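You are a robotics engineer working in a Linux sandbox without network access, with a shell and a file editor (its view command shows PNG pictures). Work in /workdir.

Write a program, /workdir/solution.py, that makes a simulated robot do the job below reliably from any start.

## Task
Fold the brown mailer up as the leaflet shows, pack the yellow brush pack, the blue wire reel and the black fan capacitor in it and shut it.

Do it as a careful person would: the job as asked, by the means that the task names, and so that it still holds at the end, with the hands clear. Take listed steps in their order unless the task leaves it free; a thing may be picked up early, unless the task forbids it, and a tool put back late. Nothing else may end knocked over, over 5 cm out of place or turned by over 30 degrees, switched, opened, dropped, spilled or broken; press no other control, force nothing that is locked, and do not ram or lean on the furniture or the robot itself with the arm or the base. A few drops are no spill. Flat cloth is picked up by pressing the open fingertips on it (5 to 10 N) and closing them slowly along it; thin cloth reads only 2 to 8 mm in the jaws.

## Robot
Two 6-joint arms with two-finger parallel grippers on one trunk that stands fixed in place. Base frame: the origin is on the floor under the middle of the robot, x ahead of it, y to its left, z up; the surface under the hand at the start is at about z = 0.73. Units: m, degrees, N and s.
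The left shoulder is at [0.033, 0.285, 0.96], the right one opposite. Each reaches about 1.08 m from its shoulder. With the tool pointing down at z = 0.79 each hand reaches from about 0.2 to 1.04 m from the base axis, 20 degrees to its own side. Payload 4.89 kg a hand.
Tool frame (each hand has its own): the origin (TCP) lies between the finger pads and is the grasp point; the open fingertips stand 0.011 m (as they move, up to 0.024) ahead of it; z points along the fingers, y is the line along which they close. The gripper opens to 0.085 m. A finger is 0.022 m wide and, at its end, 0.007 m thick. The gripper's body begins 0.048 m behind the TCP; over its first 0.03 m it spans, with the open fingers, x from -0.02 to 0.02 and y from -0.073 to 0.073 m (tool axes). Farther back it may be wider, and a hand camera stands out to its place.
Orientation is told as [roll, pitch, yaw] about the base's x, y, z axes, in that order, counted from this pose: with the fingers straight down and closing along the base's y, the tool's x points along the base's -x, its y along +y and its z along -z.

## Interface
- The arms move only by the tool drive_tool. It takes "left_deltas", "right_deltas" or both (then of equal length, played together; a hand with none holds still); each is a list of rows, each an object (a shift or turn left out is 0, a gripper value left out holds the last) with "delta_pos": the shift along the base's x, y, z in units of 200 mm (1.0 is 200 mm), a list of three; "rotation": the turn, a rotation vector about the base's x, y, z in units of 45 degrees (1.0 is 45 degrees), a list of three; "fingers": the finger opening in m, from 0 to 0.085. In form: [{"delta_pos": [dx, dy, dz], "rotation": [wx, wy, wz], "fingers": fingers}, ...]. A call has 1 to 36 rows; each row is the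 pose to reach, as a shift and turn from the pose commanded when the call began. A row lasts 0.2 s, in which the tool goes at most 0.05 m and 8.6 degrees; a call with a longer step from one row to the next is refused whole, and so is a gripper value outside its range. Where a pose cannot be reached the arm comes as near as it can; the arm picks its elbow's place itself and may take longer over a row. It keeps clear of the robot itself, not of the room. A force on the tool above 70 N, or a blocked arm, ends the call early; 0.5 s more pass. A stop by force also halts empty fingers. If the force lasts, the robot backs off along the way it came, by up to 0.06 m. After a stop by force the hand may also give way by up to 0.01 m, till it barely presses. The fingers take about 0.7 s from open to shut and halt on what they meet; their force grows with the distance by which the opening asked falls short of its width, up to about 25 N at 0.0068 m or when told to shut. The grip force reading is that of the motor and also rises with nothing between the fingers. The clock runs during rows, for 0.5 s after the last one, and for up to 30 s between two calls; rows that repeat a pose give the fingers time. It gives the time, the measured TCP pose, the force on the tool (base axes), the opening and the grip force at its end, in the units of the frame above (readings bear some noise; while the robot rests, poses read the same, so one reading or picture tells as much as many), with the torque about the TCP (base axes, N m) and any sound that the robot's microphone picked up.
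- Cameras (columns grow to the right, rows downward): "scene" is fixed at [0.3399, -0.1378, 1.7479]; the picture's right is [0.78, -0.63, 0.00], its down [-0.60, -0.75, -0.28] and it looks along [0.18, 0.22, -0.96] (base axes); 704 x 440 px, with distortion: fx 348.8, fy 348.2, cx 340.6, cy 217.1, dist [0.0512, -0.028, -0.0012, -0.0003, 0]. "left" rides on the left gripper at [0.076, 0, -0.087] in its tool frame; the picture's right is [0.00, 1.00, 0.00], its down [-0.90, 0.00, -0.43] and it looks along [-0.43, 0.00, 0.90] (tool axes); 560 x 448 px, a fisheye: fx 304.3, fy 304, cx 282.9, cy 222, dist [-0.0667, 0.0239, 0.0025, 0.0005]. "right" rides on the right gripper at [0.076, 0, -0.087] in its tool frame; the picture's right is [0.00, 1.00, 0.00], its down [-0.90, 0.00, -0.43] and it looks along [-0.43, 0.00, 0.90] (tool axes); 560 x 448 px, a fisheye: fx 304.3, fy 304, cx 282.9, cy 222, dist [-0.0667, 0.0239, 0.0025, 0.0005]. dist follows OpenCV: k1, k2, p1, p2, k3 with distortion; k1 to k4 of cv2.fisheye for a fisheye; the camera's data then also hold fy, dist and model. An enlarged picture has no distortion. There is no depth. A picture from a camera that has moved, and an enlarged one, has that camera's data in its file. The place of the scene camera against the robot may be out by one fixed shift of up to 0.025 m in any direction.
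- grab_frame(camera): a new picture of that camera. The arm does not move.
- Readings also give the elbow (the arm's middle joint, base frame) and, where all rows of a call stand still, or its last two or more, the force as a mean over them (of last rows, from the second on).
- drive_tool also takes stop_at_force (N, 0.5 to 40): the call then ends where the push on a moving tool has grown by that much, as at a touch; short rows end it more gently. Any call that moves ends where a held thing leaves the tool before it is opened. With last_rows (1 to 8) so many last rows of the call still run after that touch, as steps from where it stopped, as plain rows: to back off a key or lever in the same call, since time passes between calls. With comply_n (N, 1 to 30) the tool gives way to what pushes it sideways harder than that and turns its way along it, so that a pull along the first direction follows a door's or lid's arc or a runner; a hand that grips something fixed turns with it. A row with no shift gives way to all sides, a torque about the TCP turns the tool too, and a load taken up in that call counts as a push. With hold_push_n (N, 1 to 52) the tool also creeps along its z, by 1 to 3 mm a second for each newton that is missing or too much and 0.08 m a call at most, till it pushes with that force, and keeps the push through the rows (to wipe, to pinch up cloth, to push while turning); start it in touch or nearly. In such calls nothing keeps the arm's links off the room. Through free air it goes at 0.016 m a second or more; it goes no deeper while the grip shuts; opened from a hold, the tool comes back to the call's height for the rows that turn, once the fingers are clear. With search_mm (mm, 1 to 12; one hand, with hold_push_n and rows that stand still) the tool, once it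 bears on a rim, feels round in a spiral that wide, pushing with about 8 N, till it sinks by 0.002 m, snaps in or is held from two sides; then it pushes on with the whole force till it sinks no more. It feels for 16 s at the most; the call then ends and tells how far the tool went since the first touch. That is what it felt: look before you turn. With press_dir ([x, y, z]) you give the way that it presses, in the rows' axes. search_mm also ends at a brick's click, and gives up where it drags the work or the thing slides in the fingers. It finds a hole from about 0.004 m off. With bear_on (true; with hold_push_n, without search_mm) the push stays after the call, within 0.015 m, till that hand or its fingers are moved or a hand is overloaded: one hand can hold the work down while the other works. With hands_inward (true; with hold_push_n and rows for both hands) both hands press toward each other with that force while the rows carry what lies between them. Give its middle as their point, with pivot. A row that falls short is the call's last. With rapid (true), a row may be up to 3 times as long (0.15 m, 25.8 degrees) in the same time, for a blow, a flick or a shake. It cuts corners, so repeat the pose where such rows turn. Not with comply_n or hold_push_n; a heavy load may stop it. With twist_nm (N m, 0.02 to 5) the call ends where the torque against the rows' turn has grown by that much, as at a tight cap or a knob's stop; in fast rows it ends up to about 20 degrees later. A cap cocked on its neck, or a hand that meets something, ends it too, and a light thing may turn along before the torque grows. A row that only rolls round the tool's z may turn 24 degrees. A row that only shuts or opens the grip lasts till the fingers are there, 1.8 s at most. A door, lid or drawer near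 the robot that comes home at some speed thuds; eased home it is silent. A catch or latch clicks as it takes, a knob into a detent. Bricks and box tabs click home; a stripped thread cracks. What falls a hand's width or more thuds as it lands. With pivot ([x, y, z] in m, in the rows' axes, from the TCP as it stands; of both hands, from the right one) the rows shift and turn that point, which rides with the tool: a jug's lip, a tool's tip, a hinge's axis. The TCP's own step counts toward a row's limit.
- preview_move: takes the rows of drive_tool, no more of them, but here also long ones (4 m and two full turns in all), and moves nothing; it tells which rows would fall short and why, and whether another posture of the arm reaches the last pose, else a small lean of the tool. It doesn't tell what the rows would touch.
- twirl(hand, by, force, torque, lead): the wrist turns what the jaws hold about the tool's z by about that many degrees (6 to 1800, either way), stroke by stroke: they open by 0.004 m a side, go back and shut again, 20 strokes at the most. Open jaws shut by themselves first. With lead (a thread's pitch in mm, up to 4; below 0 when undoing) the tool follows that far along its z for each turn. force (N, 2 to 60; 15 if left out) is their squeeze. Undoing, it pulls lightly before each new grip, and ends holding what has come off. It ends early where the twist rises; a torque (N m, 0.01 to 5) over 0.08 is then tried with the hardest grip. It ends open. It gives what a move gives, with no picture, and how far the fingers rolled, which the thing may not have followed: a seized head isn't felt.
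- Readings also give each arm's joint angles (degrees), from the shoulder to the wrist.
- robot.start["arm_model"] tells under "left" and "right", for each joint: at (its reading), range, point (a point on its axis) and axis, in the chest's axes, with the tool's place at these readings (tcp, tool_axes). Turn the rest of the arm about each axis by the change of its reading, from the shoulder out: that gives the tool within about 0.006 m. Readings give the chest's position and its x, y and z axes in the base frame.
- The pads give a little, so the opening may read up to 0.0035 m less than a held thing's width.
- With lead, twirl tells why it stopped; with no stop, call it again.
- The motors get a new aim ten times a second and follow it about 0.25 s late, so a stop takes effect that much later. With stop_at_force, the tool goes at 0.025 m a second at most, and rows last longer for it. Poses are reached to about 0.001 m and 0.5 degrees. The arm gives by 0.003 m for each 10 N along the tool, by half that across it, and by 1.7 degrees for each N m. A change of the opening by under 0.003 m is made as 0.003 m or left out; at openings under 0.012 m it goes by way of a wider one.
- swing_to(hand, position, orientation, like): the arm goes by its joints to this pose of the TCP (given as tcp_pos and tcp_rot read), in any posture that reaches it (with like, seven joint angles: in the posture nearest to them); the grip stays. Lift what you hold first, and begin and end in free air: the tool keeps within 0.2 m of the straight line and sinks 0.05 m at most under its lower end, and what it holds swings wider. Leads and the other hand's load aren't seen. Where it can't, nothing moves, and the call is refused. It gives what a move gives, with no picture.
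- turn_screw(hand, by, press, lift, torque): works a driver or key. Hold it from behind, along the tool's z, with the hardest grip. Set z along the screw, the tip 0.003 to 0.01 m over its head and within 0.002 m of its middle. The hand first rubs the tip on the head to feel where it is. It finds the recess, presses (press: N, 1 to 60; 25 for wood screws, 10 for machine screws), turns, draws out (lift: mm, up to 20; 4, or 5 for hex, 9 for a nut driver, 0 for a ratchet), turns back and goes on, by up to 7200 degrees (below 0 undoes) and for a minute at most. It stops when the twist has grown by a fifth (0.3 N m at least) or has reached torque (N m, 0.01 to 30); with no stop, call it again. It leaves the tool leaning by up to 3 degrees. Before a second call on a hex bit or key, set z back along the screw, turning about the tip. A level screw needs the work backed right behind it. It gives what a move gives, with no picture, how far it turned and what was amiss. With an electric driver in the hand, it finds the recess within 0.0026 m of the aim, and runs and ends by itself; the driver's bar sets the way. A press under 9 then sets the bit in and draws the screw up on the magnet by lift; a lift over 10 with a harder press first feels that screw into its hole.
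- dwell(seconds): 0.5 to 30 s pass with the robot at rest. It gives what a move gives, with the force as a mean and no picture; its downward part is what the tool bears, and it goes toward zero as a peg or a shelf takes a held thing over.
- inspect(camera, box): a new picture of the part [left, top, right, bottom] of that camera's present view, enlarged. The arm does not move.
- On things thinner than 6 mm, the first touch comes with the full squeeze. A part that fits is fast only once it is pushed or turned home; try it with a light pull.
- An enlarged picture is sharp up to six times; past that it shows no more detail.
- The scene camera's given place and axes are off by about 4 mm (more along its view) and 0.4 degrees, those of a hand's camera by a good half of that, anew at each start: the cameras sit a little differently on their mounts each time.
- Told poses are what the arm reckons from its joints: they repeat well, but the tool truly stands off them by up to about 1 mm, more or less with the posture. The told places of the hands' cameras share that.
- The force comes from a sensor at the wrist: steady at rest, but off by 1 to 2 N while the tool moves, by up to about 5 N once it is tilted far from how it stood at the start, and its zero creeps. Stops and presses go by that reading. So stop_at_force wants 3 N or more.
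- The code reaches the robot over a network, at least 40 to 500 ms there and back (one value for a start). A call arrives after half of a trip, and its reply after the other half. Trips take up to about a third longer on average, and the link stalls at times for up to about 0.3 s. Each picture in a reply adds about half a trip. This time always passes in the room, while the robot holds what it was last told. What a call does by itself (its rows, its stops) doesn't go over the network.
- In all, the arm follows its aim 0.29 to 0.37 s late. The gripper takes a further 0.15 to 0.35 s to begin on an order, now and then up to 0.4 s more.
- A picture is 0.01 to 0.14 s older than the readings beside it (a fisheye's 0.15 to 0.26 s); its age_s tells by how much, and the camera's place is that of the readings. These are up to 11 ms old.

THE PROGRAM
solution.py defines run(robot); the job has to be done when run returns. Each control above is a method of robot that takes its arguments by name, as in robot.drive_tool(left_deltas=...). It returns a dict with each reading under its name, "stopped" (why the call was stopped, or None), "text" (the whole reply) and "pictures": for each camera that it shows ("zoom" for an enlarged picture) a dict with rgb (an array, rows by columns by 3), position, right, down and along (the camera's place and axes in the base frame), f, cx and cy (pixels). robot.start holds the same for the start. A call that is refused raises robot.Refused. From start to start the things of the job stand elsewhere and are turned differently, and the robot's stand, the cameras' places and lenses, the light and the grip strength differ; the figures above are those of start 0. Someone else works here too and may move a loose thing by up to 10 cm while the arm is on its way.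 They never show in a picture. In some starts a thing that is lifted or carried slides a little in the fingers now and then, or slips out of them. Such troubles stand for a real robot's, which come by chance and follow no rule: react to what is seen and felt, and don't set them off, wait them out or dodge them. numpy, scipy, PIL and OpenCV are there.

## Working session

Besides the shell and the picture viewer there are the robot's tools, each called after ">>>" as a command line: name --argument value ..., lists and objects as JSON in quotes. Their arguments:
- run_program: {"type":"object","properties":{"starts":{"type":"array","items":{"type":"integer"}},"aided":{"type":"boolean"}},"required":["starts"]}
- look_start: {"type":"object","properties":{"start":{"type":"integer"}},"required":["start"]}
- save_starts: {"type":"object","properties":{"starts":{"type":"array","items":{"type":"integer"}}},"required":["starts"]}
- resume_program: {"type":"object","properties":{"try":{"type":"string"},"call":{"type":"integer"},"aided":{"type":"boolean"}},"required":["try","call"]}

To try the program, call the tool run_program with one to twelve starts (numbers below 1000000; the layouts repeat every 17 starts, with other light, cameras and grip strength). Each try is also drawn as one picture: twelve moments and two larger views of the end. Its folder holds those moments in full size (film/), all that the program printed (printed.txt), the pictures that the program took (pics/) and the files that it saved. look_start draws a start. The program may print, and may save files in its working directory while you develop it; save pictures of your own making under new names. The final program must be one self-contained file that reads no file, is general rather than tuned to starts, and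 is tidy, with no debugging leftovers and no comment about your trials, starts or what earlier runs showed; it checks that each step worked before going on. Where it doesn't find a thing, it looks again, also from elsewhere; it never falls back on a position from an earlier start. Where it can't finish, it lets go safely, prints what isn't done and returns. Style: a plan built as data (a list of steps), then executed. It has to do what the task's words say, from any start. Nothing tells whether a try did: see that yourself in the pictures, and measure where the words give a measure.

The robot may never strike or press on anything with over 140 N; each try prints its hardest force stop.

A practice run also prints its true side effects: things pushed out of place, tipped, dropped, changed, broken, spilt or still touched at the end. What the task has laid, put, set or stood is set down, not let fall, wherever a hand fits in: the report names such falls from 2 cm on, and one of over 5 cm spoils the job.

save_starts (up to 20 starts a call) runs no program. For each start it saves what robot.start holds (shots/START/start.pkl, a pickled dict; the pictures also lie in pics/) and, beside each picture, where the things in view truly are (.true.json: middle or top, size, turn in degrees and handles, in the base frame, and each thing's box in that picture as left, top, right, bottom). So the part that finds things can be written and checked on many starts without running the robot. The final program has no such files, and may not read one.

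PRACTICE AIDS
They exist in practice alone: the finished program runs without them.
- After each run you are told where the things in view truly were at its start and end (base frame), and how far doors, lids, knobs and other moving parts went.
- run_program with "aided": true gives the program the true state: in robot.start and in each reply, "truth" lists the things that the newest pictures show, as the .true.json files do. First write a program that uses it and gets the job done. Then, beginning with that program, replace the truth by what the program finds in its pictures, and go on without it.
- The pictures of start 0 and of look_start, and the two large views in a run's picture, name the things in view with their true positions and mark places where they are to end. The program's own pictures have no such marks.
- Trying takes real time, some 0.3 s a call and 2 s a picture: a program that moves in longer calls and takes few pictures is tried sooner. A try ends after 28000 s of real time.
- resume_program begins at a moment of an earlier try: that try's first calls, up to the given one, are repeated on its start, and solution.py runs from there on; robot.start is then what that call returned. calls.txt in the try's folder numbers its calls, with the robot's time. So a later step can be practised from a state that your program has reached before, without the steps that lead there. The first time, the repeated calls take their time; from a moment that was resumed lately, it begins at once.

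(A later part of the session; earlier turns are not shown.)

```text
truly, at the end (base frame, m): brown mailer middle [0.58, 0.133, 0.731], turned -87.0 degrees; yellow brush pack middle [0.659, -0.249, 0.738], turned 83.0 degrees; brown mailer inside top [0.584, 0.134, 0.733], turned -87.0 degrees; blue wire reel middle [0.796, -0.278, 0.738], turned 99.0 degrees; black fan capacitor middle [0.713, 0.433, 0.738], turned 18.0 degrees; brown mailer tuck flap middle [0.683, 0.138, 0.959], turned to 1.1 degrees (shut 90.0, open 0.0); brown mailer left lid wing middle [0.664, 0.257, 0.865], turned to 0.0 degrees (shut 90.0, open 0.0); brown mailer right lid wing middle [0.675, 0.018, 0.865], turned to 0.3 degrees (shut 90.0, open 0.0); brown mailer lid middle [0.67, 0.137, 0.864], turned to 4.6 degrees (shut 90.0, open 0.0); brown mailer left inner wall middle [0.571, 0.336, 0.791], turned to 0.8 degrees (shut 90.0, open 0.0); brown mailer right inner wall middle [0.587, -0.037, 0.785], turned to 66.4 degrees (shut 90.0, open 0.0); brown mailer right front ear middle [0.54, 0.023, 0.772], turned to 72.7 degrees (shut 90.0, open 0.0); brown mailer left front ear middle [0.532, 0.231, 0.772], turned to 89.5 degrees (shut 90.0, open 0.0); brown mailer left wall top middle [0.572, 0.303, 0.77], turned to 0.7 degrees (shut 90.0, open 0.0); brown mailer left back ear middle [0.62, 0.242, 0.772], turned to 76.1 degrees (shut 90.0, open 0.0); brown mailer right back ear middle [0.629, 0.03, 0.772], turned to 79.0 degrees (shut 90.0, open 0.0)
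truly, parts that move: brown mailer left inner wall turns from 90 (shut) to 0 (open) degrees: 0 at the start, 0 to 6 on the way, 0.8 at the end; brown mailer left wall top turns from 90 (shut) to 0 (open) degrees: 0 at the start, -0.4 to 7.1 on the way, 0.7 at the end; brown mailer left front ear turns from 90 (shut) to 0 (open) degrees: -0 at the start, -7.6 to 154.3 on the way, 89.5 at the end; brown mailer left outer wall turns from 90 (shut) to 0 (open) degrees: 0 at the start, -0.1 to 90.3 on the way, 26.9 at the end; brown mailer right inner wall turns from 90 (shut) to 0 (open) degrees: 0 at the start, 0 to 117.3 on the way, 66.4 at the end; brown mailer right wall top turns from 90 (shut) to 0 (open) degrees: 0 at the start, 0 to 57.3 on the way, 27.9 at the end; brown mailer right outer wall turns from 90 (shut) to 0 (open) degrees: 0 at the start, -0.5 to 93.7 on the way, 11.6 at the end; brown mailer left back ear turns from 90 (shut) to 0 (open) degrees: 0 at the start, -3.6 to 153.8 on the way, 76.1 at the end
roll down the right inner wall: the right hand found nothing to press on
roll down the right inner wall: the right hand found nothing to press on
roll down the right inner wall: the right hand found nothing to press on
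Not done: roll down the right inner wall; roll down the left inner wall; slide the box back from the table's edge; pack the yellow brush pack; pack the blue wire reel; pack the black fan capacitor; fold the right wing; fold the left wing; fold the tuck; shut the lid

start 15: the program ran to its end; ended at 561 s after 233 calls; force stops 3, the hardest at 84 N; side effects: none; picture: runs/030_start15/film.png
truly, at the start (base frame, m): brown mailer middle [0.581, 0.077, 0.731], turned -31.0 degrees; yellow brush pack middle [0.492, -0.347, 0.738], turned -32.0 degrees; brown mailer inside top [0.583, 0.08, 0.733], turned -31.0 degrees; blue wire reel middle [0.628, -0.331, 0.738], turned -161.0 degrees; black fan capacitor middle [0.505, 0.389, 0.738], turned 48.0 degrees; brown mailer back wall middle [0.632, 0.163, 0.731], turned to -0.0 degrees (shut 90.0, open 0.0); brown mailer lid middle [0.683, 0.248, 0.731], turned to 0.0 degrees (shut 90.0, open 0.0); brown mailer left back ear middle [0.521, 0.228, 0.731], turned to 0.0 degrees (shut 90.0, open 0.0); brown mailer right back ear middle [0.742, 0.096, 0.731], turned to 0.0 degrees (shut 90.0, open 0.0); brown mailer left lid wing middle [0.581, 0.31, 0.731], turned to 0.0 degrees (shut 90.0, open 0.0); brown mailer right lid wing middle [0.786, 0.187, 0.731], turned to 0.0 degrees (shut 90.0, open 0.0); brown mailer tuck flap middle [0.732, 0.33, 0.731], turned to -0.0 degrees (shut 90.0, open 0.0); brown mailer right front ear middle [0.64, -0.075, 0.731], turned to -0.0 degrees (shut 90.0, open 0.0); brown mailer left outer wall middle [0.46, 0.149, 0.731], turned to 0.0 degrees (shut 90.0, open 0.0); brown mailer right outer wall middle [0.701, 0.005, 0.731], turned to 0.0 degrees (shut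 90.0, open 0.0); brown mailer left wall top middle [0.426, 0.169, 0.731], turned to 0.0 degrees (shut 90.0, open 0.0)
truly, at the end (base frame, m): brown mailer middle [0.43, 0.015, 0.731], turned -90.0 degrees; yellow brush pack middle [0.492, -0.347, 0.738], turned -32.0 degrees; brown mailer inside top [0.434, 0.015, 0.733], turned -90.0 degrees; blue wire reel middle [0.628, -0.331, 0.738], turned -161.0 degrees; black fan capacitor middle [0.505, 0.389, 0.738], turned 48.0 degrees; brown mailer tuck flap middle [0.535, 0.016, 0.958], turned to 1.1 degrees (shut 90.0, open 0.0); brown mailer right lid wing middle [0.521, -0.104, 0.865], turned to 0.8 degrees (shut 90.0, open 0.0); brown mailer left lid wing middle [0.52, 0.135, 0.865], turned to 0.0 degrees (shut 90.0, open 0.0); brown mailer right inner wall middle [0.431, -0.104, 0.816], turned to 70.0 degrees (shut 90.0, open 0.0); brown mailer lid middle [0.521, 0.016, 0.864], turned to 3.6 degrees (shut 90.0, open 0.0); brown mailer right wall top middle [0.431, -0.133, 0.793], turned to 23.7 degrees (shut 90.0, open 0.0); brown mailer left inner wall middle [0.429, 0.218, 0.792], turned to 0.6 degrees (shut 90.0, open 0.0); brown mailer right front ear middle [0.391, -0.085, 0.77], turned to 90.2 degrees (shut 90.0, open 0.0); brown mailer left front ear middle [0.39, 0.115, 0.77], turned to 89.2 degrees (shut 90.0, open 0.0); brown mailer left wall top middle [0.43, 0.184, 0.771], turned to 0.5 degrees (shut 90.0, open 0.0); brown mailer right back ear middle [0.475, -0.086, 0.772], turned to 86.7 degrees (shut 90.0, open 0.0)
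truly, parts that move: brown mailer back wall turns from 90 (shut) to 0 (open) degrees: -0 at the start, -1.1 to 85.5 on the way, 85.5 at the end; brown mailer lid turns from 90 (shut) to 0 (open) degrees: 0 at the start, 0 to 17 on the way, 3.6 at the end; brown mailer left back ear turns from 90 (shut) to 0 (open) degrees: 0 at the start, -3.6 to 155.4 on the way, 75.4 at the end; brown mailer right back ear turns from 90 (shut) to 0 (open) degrees: 0 at the start, -1.1 to 154.1 on the way, 86.7 at the end; brown mailer left lid wing turns from 90 (shut) to 0 (open) degrees: 0 at the start, 0 to 0 on the way, 0 at the end; brown mailer right lid wing turns from 90 (shut) to 0 (open) degrees: 0 at the start, 0 to 1.1 on the way, 0.8 at the end; brown mailer tuck flap turns from 90 (shut) to 0 (open) degrees: -0 at the start, -0 to 1.4 on the way, 1.1 at the end; brown mailer right front ear turns from 90 (shut) to 0 (open) degrees: -0 at the start, -8.5 to 153.8 on the way, 90.2 at the end
roll down the right inner wall: a move did not reach its end (stopped in row 7 (right hand): the force on the tool passed its limit at 84 N (the readings are from after the stop); the commanded pose is now the measured one)
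roll down the right inner wall: a move did not reach its end (stopped in row 4 (right hand): the force on the tool passed its limit at 81 N (the readings are from after the stop); the commanded pose is now the measured one)
roll down the right inner wall: a move did not reach its end (stopped in row 4 (right hand): the force on the tool passed its limit at 81 N (the readings are from after the stop); the commanded pose is now the measured one)
Not done: roll down the right inner wall; roll down the left inner wall; slide the box back from the table's edge; pack the yellow brush pack; pack the blue wire reel; pack the black fan capacitor; fold the right wing; fold the left wing; fold the tuck; shut the lid

start 16: the program ran to its end; ended at 497 s after 233 calls; force stops 0; side effects: none; picture: runs/030_start16/film.png
truly, at the start (base frame, m): brown mailer middle [0.696, 0.023, 0.731], turned -142.0 degrees; yellow brush pack middle [0.68, -0.337, 0.738], turned -177.0 degrees; brown mailer inside top [0.699, 0.02, 0.733], turned -142.0 degrees; blue wire reel middle [0.799, -0.39, 0.738], turned -87.0 degrees; black fan capacitor middle [0.666, 0.281, 0.738], turned 64.0 degrees; brown mailer front wall middle [0.634, 0.102, 0.731], turned to 0.0 degrees (shut 90.0, open 0.0); brown mailer left front ear middle [0.736, 0.181, 0.731], turned to -0.0 degrees (shut 90.0, open 0.0); brown mailer right front ear middle [0.533, 0.022, 0.731], turned to -0.0 degrees (shut 90.0, open 0.0); brown mailer left outer wall middle [0.806, 0.11, 0.731], turned to 0.0 degrees (shut 90.0, open 0.0); brown mailer right outer wall middle [0.586, -0.063, 0.731], turned to -0.0 degrees (shut 90.0, open 0.0); brown mailer left wall top middle [0.838, 0.134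, 0.731], turned to 0.0 degrees (shut 90.0, open 0.0); brown mailer right wall top middle [0.554, -0.087, 0.731], turned to 0.0 degrees (shut 90.0, open 0.0); brown mailer back wall middle [0.758, -0.056, 0.731], turned to -0.0 degrees (shut 90.0, open 0.0); brown mailer left inner wall middle [0.869, 0.158, 0.731], turned to 0.0 degrees (shut 90.0, open 0.0); brown mailer right inner wall middle [0.524, -0.112, 0.731], turned to 0.0 degrees (shut 90.0, open 0.0); brown mailer left back ear middle [0.859, 0.025, 0.731], turned to 0.0 degrees (shut 90.0, open 0.0)
truly, at the end (base frame, m): brown mailer middle [0.576, 0.087, 0.731], turned -90.0 degrees; yellow brush pack middle [0.68, -0.337, 0.738], turned -177.0 degrees; brown mailer inside top [0.58, 0.087, 0.733], turned -90.0 degrees; blue wire reel middle [0.799, -0.39, 0.738], turned -87.0 degrees; black fan capacitor middle [0.666, 0.281, 0.738], turned 64.0 degrees; brown mailer tuck flap middle [0.682, 0.087, 0.958], turned to 1.1 degrees (shut 90.0, open 0.0); brown mailer right lid wing middle [0.666, -0.033, 0.865], turned to 0.8 degrees (shut 90.0, open 0.0); brown mailer left lid wing middle [0.667, 0.206, 0.865], turned to 0.1 degrees (shut 90.0, open 0.0); brown mailer lid middle [0.667, 0.087, 0.864], turned to 3.9 degrees (shut 90.0, open 0.0); brown mailer left inner wall middle [0.576, 0.29, 0.791], turned to 0.9 degrees (shut 90.0, open 0.0); brown mailer right inner wall middle [0.575, -0.102, 0.784], turned to 51.4 degrees (shut 90.0, open 0.0); brown mailer right front ear middle [0.529, -0.021, 0.773], turned to 72.4 degrees (shut 90.0, open 0.0); brown mailer left front ear middle [0.531, 0.187, 0.773], turned to 90.6 degrees (shut 90.0, open 0.0); brown mailer left wall top middle [0.576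, 0.256, 0.77], turned to 0.8 degrees (shut 90.0, open 0.0); brown mailer left back ear middle [0.621, 0.194, 0.772], turned to 75.9 degrees (shut 90.0, open 0.0); brown mailer right back ear middle [0.619, -0.013, 0.772], turned to 90.4 degrees (shut 90.0, open 0.0)
truly, parts that move: brown mailer front wall turns from 90 (shut) to 0 (open) degrees: 0 at the start, -5.1 to 138.4 on the way, 75.4 at the end; brown mailer left front ear turns from 90 (shut) to 0 (open) degrees: -0 at the start, -6.9 to 156.6 on the way, 90.6 at the end; brown mailer right front ear turns from 90 (shut) to 0 (open) degrees: -0 at the start, -6.9 to 153.4 on the way, 72.4 at the end; brown mailer left outer wall turns from 90 (shut) to 0 (open) degrees: 0 at the start, -0.2 to 90.4 on the way, 28.2 at the end; brown mailer right outer wall turns from 90 (shut) to 0 (open) degrees: -0 at the start, -0.7 to 94.2 on the way, 11.7 at the end; brown mailer left wall top turns from 90 (shut) to 0 (open) degrees: 0 at the start, -0.4 to 8.2 on the way, 0.8 at the end; brown mailer right wall top turns from 90 (shut) to 0 (open) degrees: 0 at the start, 0 to 57.2 on the way, 14.5 at the end; brown mailer back wall turns from 90 (shut) to 0 (open) degrees: -0 at the start, -1.2 to 85.1 on the way, 76.8 at the end
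roll down the right inner wall: the right hand found nothing to press on
roll down the right inner wall: the right hand found nothing to press on
roll down the right inner wall: the right hand found nothing to press on
Not done: roll down the right inner wall; roll down the left inner wall; slide the box back from the table's edge; pack the yellow brush pack; pack the blue wire reel; pack the black fan capacitor; fold the right wing; fold the left wing; fold the tuck; shut the lid
```

```bash
cd /workdir && ls && cat mk.sh && wc -l src/* && cat src/a_motion.py
```

```text
__pycache__
ex
geom.py
lib.py
m1.png
m2.png
mk.sh
old
pics
rep
runs
shots
show_truth.py
solution.py
src
start0
table.py
vis.py
#!/bin/bash
# ./mk.sh true|dev|final [extra files]
cd /workdir; m=$1; shift
case $m in
 true) cat src/a_motion.py src/b_model.py src/dev_true.py src/c_job.py src/d_plan.py src/dev.py "$@" > solution.py;;
 dev) cat src/a_motion.py src/b_model.py src/b_sight.py src/c_job.py src/d_plan.py src/dev.py src/dev_hook.py "$@" > solution.py;;
 final) cat src/a_motion.py src/b_model.py src/b_sight.py src/c_job.py src/d_plan.py | grep -v '^\s*log(' > solution.py;;
esac
python3 -m py_compile solution.py
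  240 src/a_motion.py
   66 src/b_model.py
  496 src/c_job.py
   58 src/d_plan.py
   47 src/dev.py
   29 src/dev_true.py
  936 total
import itertools
import re
from collections import namedtuple

import cv2
import numpy as np
from scipy.spatial.transform import Rotation

# Lengths are in mm and angles in degrees, except in what is sent to or read from the robot.
# Mailer frame: origin on the table under the middle of the base panel, u to the right along the
# long side, v toward the lid, z up.

LEFT, RIGHT = -1, 1
HAND = {LEFT: 'left', RIGHT: 'right'}
LOST = 'held thing left'
UP = np.array([0.0, 0.0, 1.0])


class Trouble(Exception):
    """A step did not come out as it should."""


def sin(a):
    return np.sin(np.radians(a))


def cos(a):
    return np.cos(np.radians(a))


def vec(*x):
    return np.array(x, float)


def unit(x):
    return np.asarray(x, float) / np.linalg.norm(x)


def turn(rotation_vector):
    return Rotation.from_rotvec(np.radians(rotation_vector)).as_matrix()


def turn_between(a, b):
    return np.degrees(Rotation.from_matrix(b @ a.T).as_rotvec())


def ramp(x, xs, ys):
    return float(np.interp(x, xs, ys))


def span(a, b, step):
    """From a to b, both included, in even steps no longer than step."""
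    return np.linspace(a, b, int(np.ceil(abs(b - a) / step)) + 1)


# ---------------------------------------------------------------------------------------------
# Tool poses and arm motion
# ---------------------------------------------------------------------------------------------

Pose = namedtuple('Pose', 'p R w')          # TCP, tool axes as columns, finger opening
TOOL_DOWN_BASE = np.diag([-1.0, 1.0, -1.0])
TOOL_DOWN = turn([0, 0, 90]) @ TOOL_DOWN_BASE
PAD_HALF_WIDTH, PAD_THICKNESS = 11.0, 6.0


def tip_ahead(opening):
    """How far the fingertips stand ahead of the TCP."""
    return np.sqrt(57.0 ** 2 - (opening / 2 - 5.15) ** 2) - 32.0


def tool(at, yaw=0.0, lean=(0.0, 0.0), w=0.0, part=(0.0, 0.0, 0.0)):
    """The pose that puts a part of the fingers (tool axes, from between their tips) at a point.

    At yaw 0 the fingers close along u and the camera is on the front side; lean tilts the
    hand's body toward u and v."""
    R = turn([-lean[1], lean[0], 0]) @ turn([0, 0, yaw]) @ TOOL_DOWN
    return Pose(np.asarray(at, float) - R @ (np.asarray(part, float) + tip_ahead(w) * UP), R, w)


def touching(at, out, yaw, lean):
    """Shut fingers whose tip just touches, at a point, a face with the outward normal given."""
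    facing = np.clip(5 * tool(at, yaw, lean).R.T @ out, -1, 1)
    return tool(at, yaw, lean, 0, -facing * vec(PAD_HALF_WIDTH, PAD_THICKNESS, 0))


def one_finger(at, lean, w=85.0):
    """An open hand that leans toward u, with the inner face of its lower fingertip at a point."""
    return tool(at, 0, (lean, 0), w, (0, -w / 2, 0))


def fingertips(pose):
    return pose.p + tip_ahead(pose.w) * pose.R[:, 2]


def shifted(pose, by):
    return pose._replace(p=pose.p + np.asarray(by, float))


def mirrored(pose, side):
    """A pose written for the right of the mailer, as it is on the given side."""
    if side == RIGHT:
        return pose
    flip = np.diag([-1.0, 1.0, 1.0])
    return Pose(flip @ pose.p, flip @ pose.R @ np.diag([1.0, -1.0, 1.0]), pose.w)


class Frame:
    """A level frame on the table."""

    def __init__(self, x, y, z, yaw):
        self.origin, self.yaw, self.R = vec(x, y, z), yaw, turn([0, 0, yaw])

    def to_base(self, points):
        return np.asarray(points, float) @ self.R.T + self.origin

    def from_base(self, points):
        return (np.asarray(points, float) - self.origin) @ self.R

    def place(self, pose):
        return Pose(self.to_base(pose.p), self.R @ pose.R, pose.w)

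    def moved(self, dx=0.0, dy=0.0, dz=0.0, turned=0.0):
        return Frame(*(self.origin + vec(dx, dy, dz)), self.yaw + turned)


class Arms:
    """Drives both hands through poses given in the base frame."""

    def __init__(self, robot):
        self.robot, self.reply = robot, robot.start
        self.aim = {side: self.pose(side) for side in HAND}
        self.heard, self.carrying = '', False

    def reading(self, side, name):
        return np.asarray(self.reply[f'{HAND[side]}_{name}'], float)

    def opening(self, side):
        return 1000 * float(self.reading(side, 'gripper_width'))

    def pose(self, side):
        R = Rotation.from_euler('xyz', self.reading(side, 'tcp_rot'), degrees=True).as_matrix()
        opening = float(np.clip(self.opening(side), 0, 85))
        return Pose(1000 * self.reading(side, 'tcp_pos'), R @ TOOL_DOWN_BASE, opening)

    def force(self, side):
        return self.reading(side, 'contact_force')

    def _rows(self, start, poses, step, swing):
        rows = []
        for goal in poses:
            rotation = turn_between(start.R, goal.R)
            n = max(1, int(np.ceil(max(np.linalg.norm(goal.p - start.p) / step,
                                       np.linalg.norm(rotation) / swing) - 1e-6)))
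            rows += [Pose(start.p + (goal.p - start.p) * k / n, turn(rotation * k / n) @ start.R,
                          start.w + (goal.w - start.w) * k / n) for k in range(1, n + 1)]
            start = goal
        return rows

    def move(self, paths, step=45.0, swing=8.4, **options):
        """Plays {side: [pose, ...]}, at most step mm and swing degrees a row.

        Gives why the robot stopped or fell short, or None."""
        rows = {side: self._rows(self.aim[side], poses, step, swing) for side, poses in paths.items()}
        count = max(map(len, rows.values()))
        rows = {side: (r + r[-1:] * count)[:count] for side, r in rows.items()}
        for first in range(0, count, 36):
            batch = {side: r[first:first + 36] for side, r in rows.items()}
            deltas = {f'{HAND[side]}_deltas': [
                {'delta_pos': ((pose.p - self.aim[side].p) / 200).tolist(),
                 'rotation': (turn_between(self.aim[side].R, pose.R) / 45).tolist(),
                 'fingers': float(np.clip(pose.w, 0, 85)) / 1000} for pose in poses]
                for side, poses in batch.items()}
            self.reply = self.robot.drive_tool(**deltas, **options)
            text, stopped = self.reply['text'], self.reply['stopped']
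            self.heard += text
            short = [side for side in batch if f'{HAND[side]} hand out of reach' in text]
            self.aim.update({side: poses[-1] for side, poses in batch.items()})
            meant = dict(self.aim)
            for side in HAND if stopped else short:
                self.aim[side] = self.pose(side)._replace(w=meant[side].w)
            if stopped and LOST in stopped and not self.carrying:
                done = first + int(re.search(r'row (\d+)', stopped).group(1))
                rest = {side: rows[side][min(done, count - 1):] if side in rows else [meant[side]] for side in HAND}
                return self.move(rest, step, swing, **options)
            if stopped:
                return stopped
            if any(np.linalg.norm(self.aim[side].p - meant[side].p) > 10 for side in short):
                return 'the pose is out of reach'
        return None

    def play(self, paths, **options):
        stopped = self.move(paths, **options)
        if stopped:
            raise Trouble(f'a move did not reach its end ({stopped})')

    def grip(self, side, opening):
        """Sets the fingers; gives the opening that they came to."""
        self.move({side: [self.aim[side]._replace(w=opening)] * 2})
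        return self.opening(side)

    def wait(self, seconds):
        self.reply = self.robot.dwell(seconds=seconds)
        self.heard += self.reply['text']

    def press(self, side, force, gap, rest=None, stiffness=3.2):
        """Closes a gap below the fingers and leans on what is there; gives how far the aim sank."""
        rest = self.force(side) if rest is None else rest
        sunk, limit = 0.0, gap + force / stiffness + 8
        for attempt in range(9):
            felt = (self.force(side) - rest)[2]
            if abs(felt - force) < max(1.2, 0.12 * force) or (felt < force and sunk >= limit):
                break
            advance = (force - felt) / stiffness + (gap if attempt == 0 else 1.0 if felt < 0.5 else 0.0)
            advance = min(advance, limit - sunk)
            self.play({side: [shifted(self.aim[side], -advance * UP)] * 2}, step=8)
            sunk += advance
        if (self.force(side) - rest)[2] < force / 2:
            raise Trouble(f'the {HAND[side]} hand found nothing to press on')
        return sunk

    def bear_down(self, side, force, gap):
        """Presses down, and eases off any sideways push that comes with it."""
        rest = self.force(side)
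        self.press(side, force, gap)
        for _ in range(3):
            sideways = (self.force(side) - rest) * vec(1, 1, 0)
            if np.linalg.norm(sideways) < 1.5:
                break
            self.play({side: [shifted(self.aim[side], sideways / 3.5)] * 2})

    def lower(self, side, depth, force=6.0):
        """Sinks slowly till the hand bears on something; gives the depth that was left."""
        rest, goal = self.force(side), shifted(self.aim[side], -depth * UP)
        for _ in range(4):
            stopped = self.move({side: [goal]}, step=3, stop_at_force=force)
            if stopped and LOST in stopped:
                raise Trouble('the thing slipped out of the fingers')
            if not stopped or (self.force(side) - rest)[2] > force / 3:
                break
        return self.pose(side).p[2] - goal.p[2]
```

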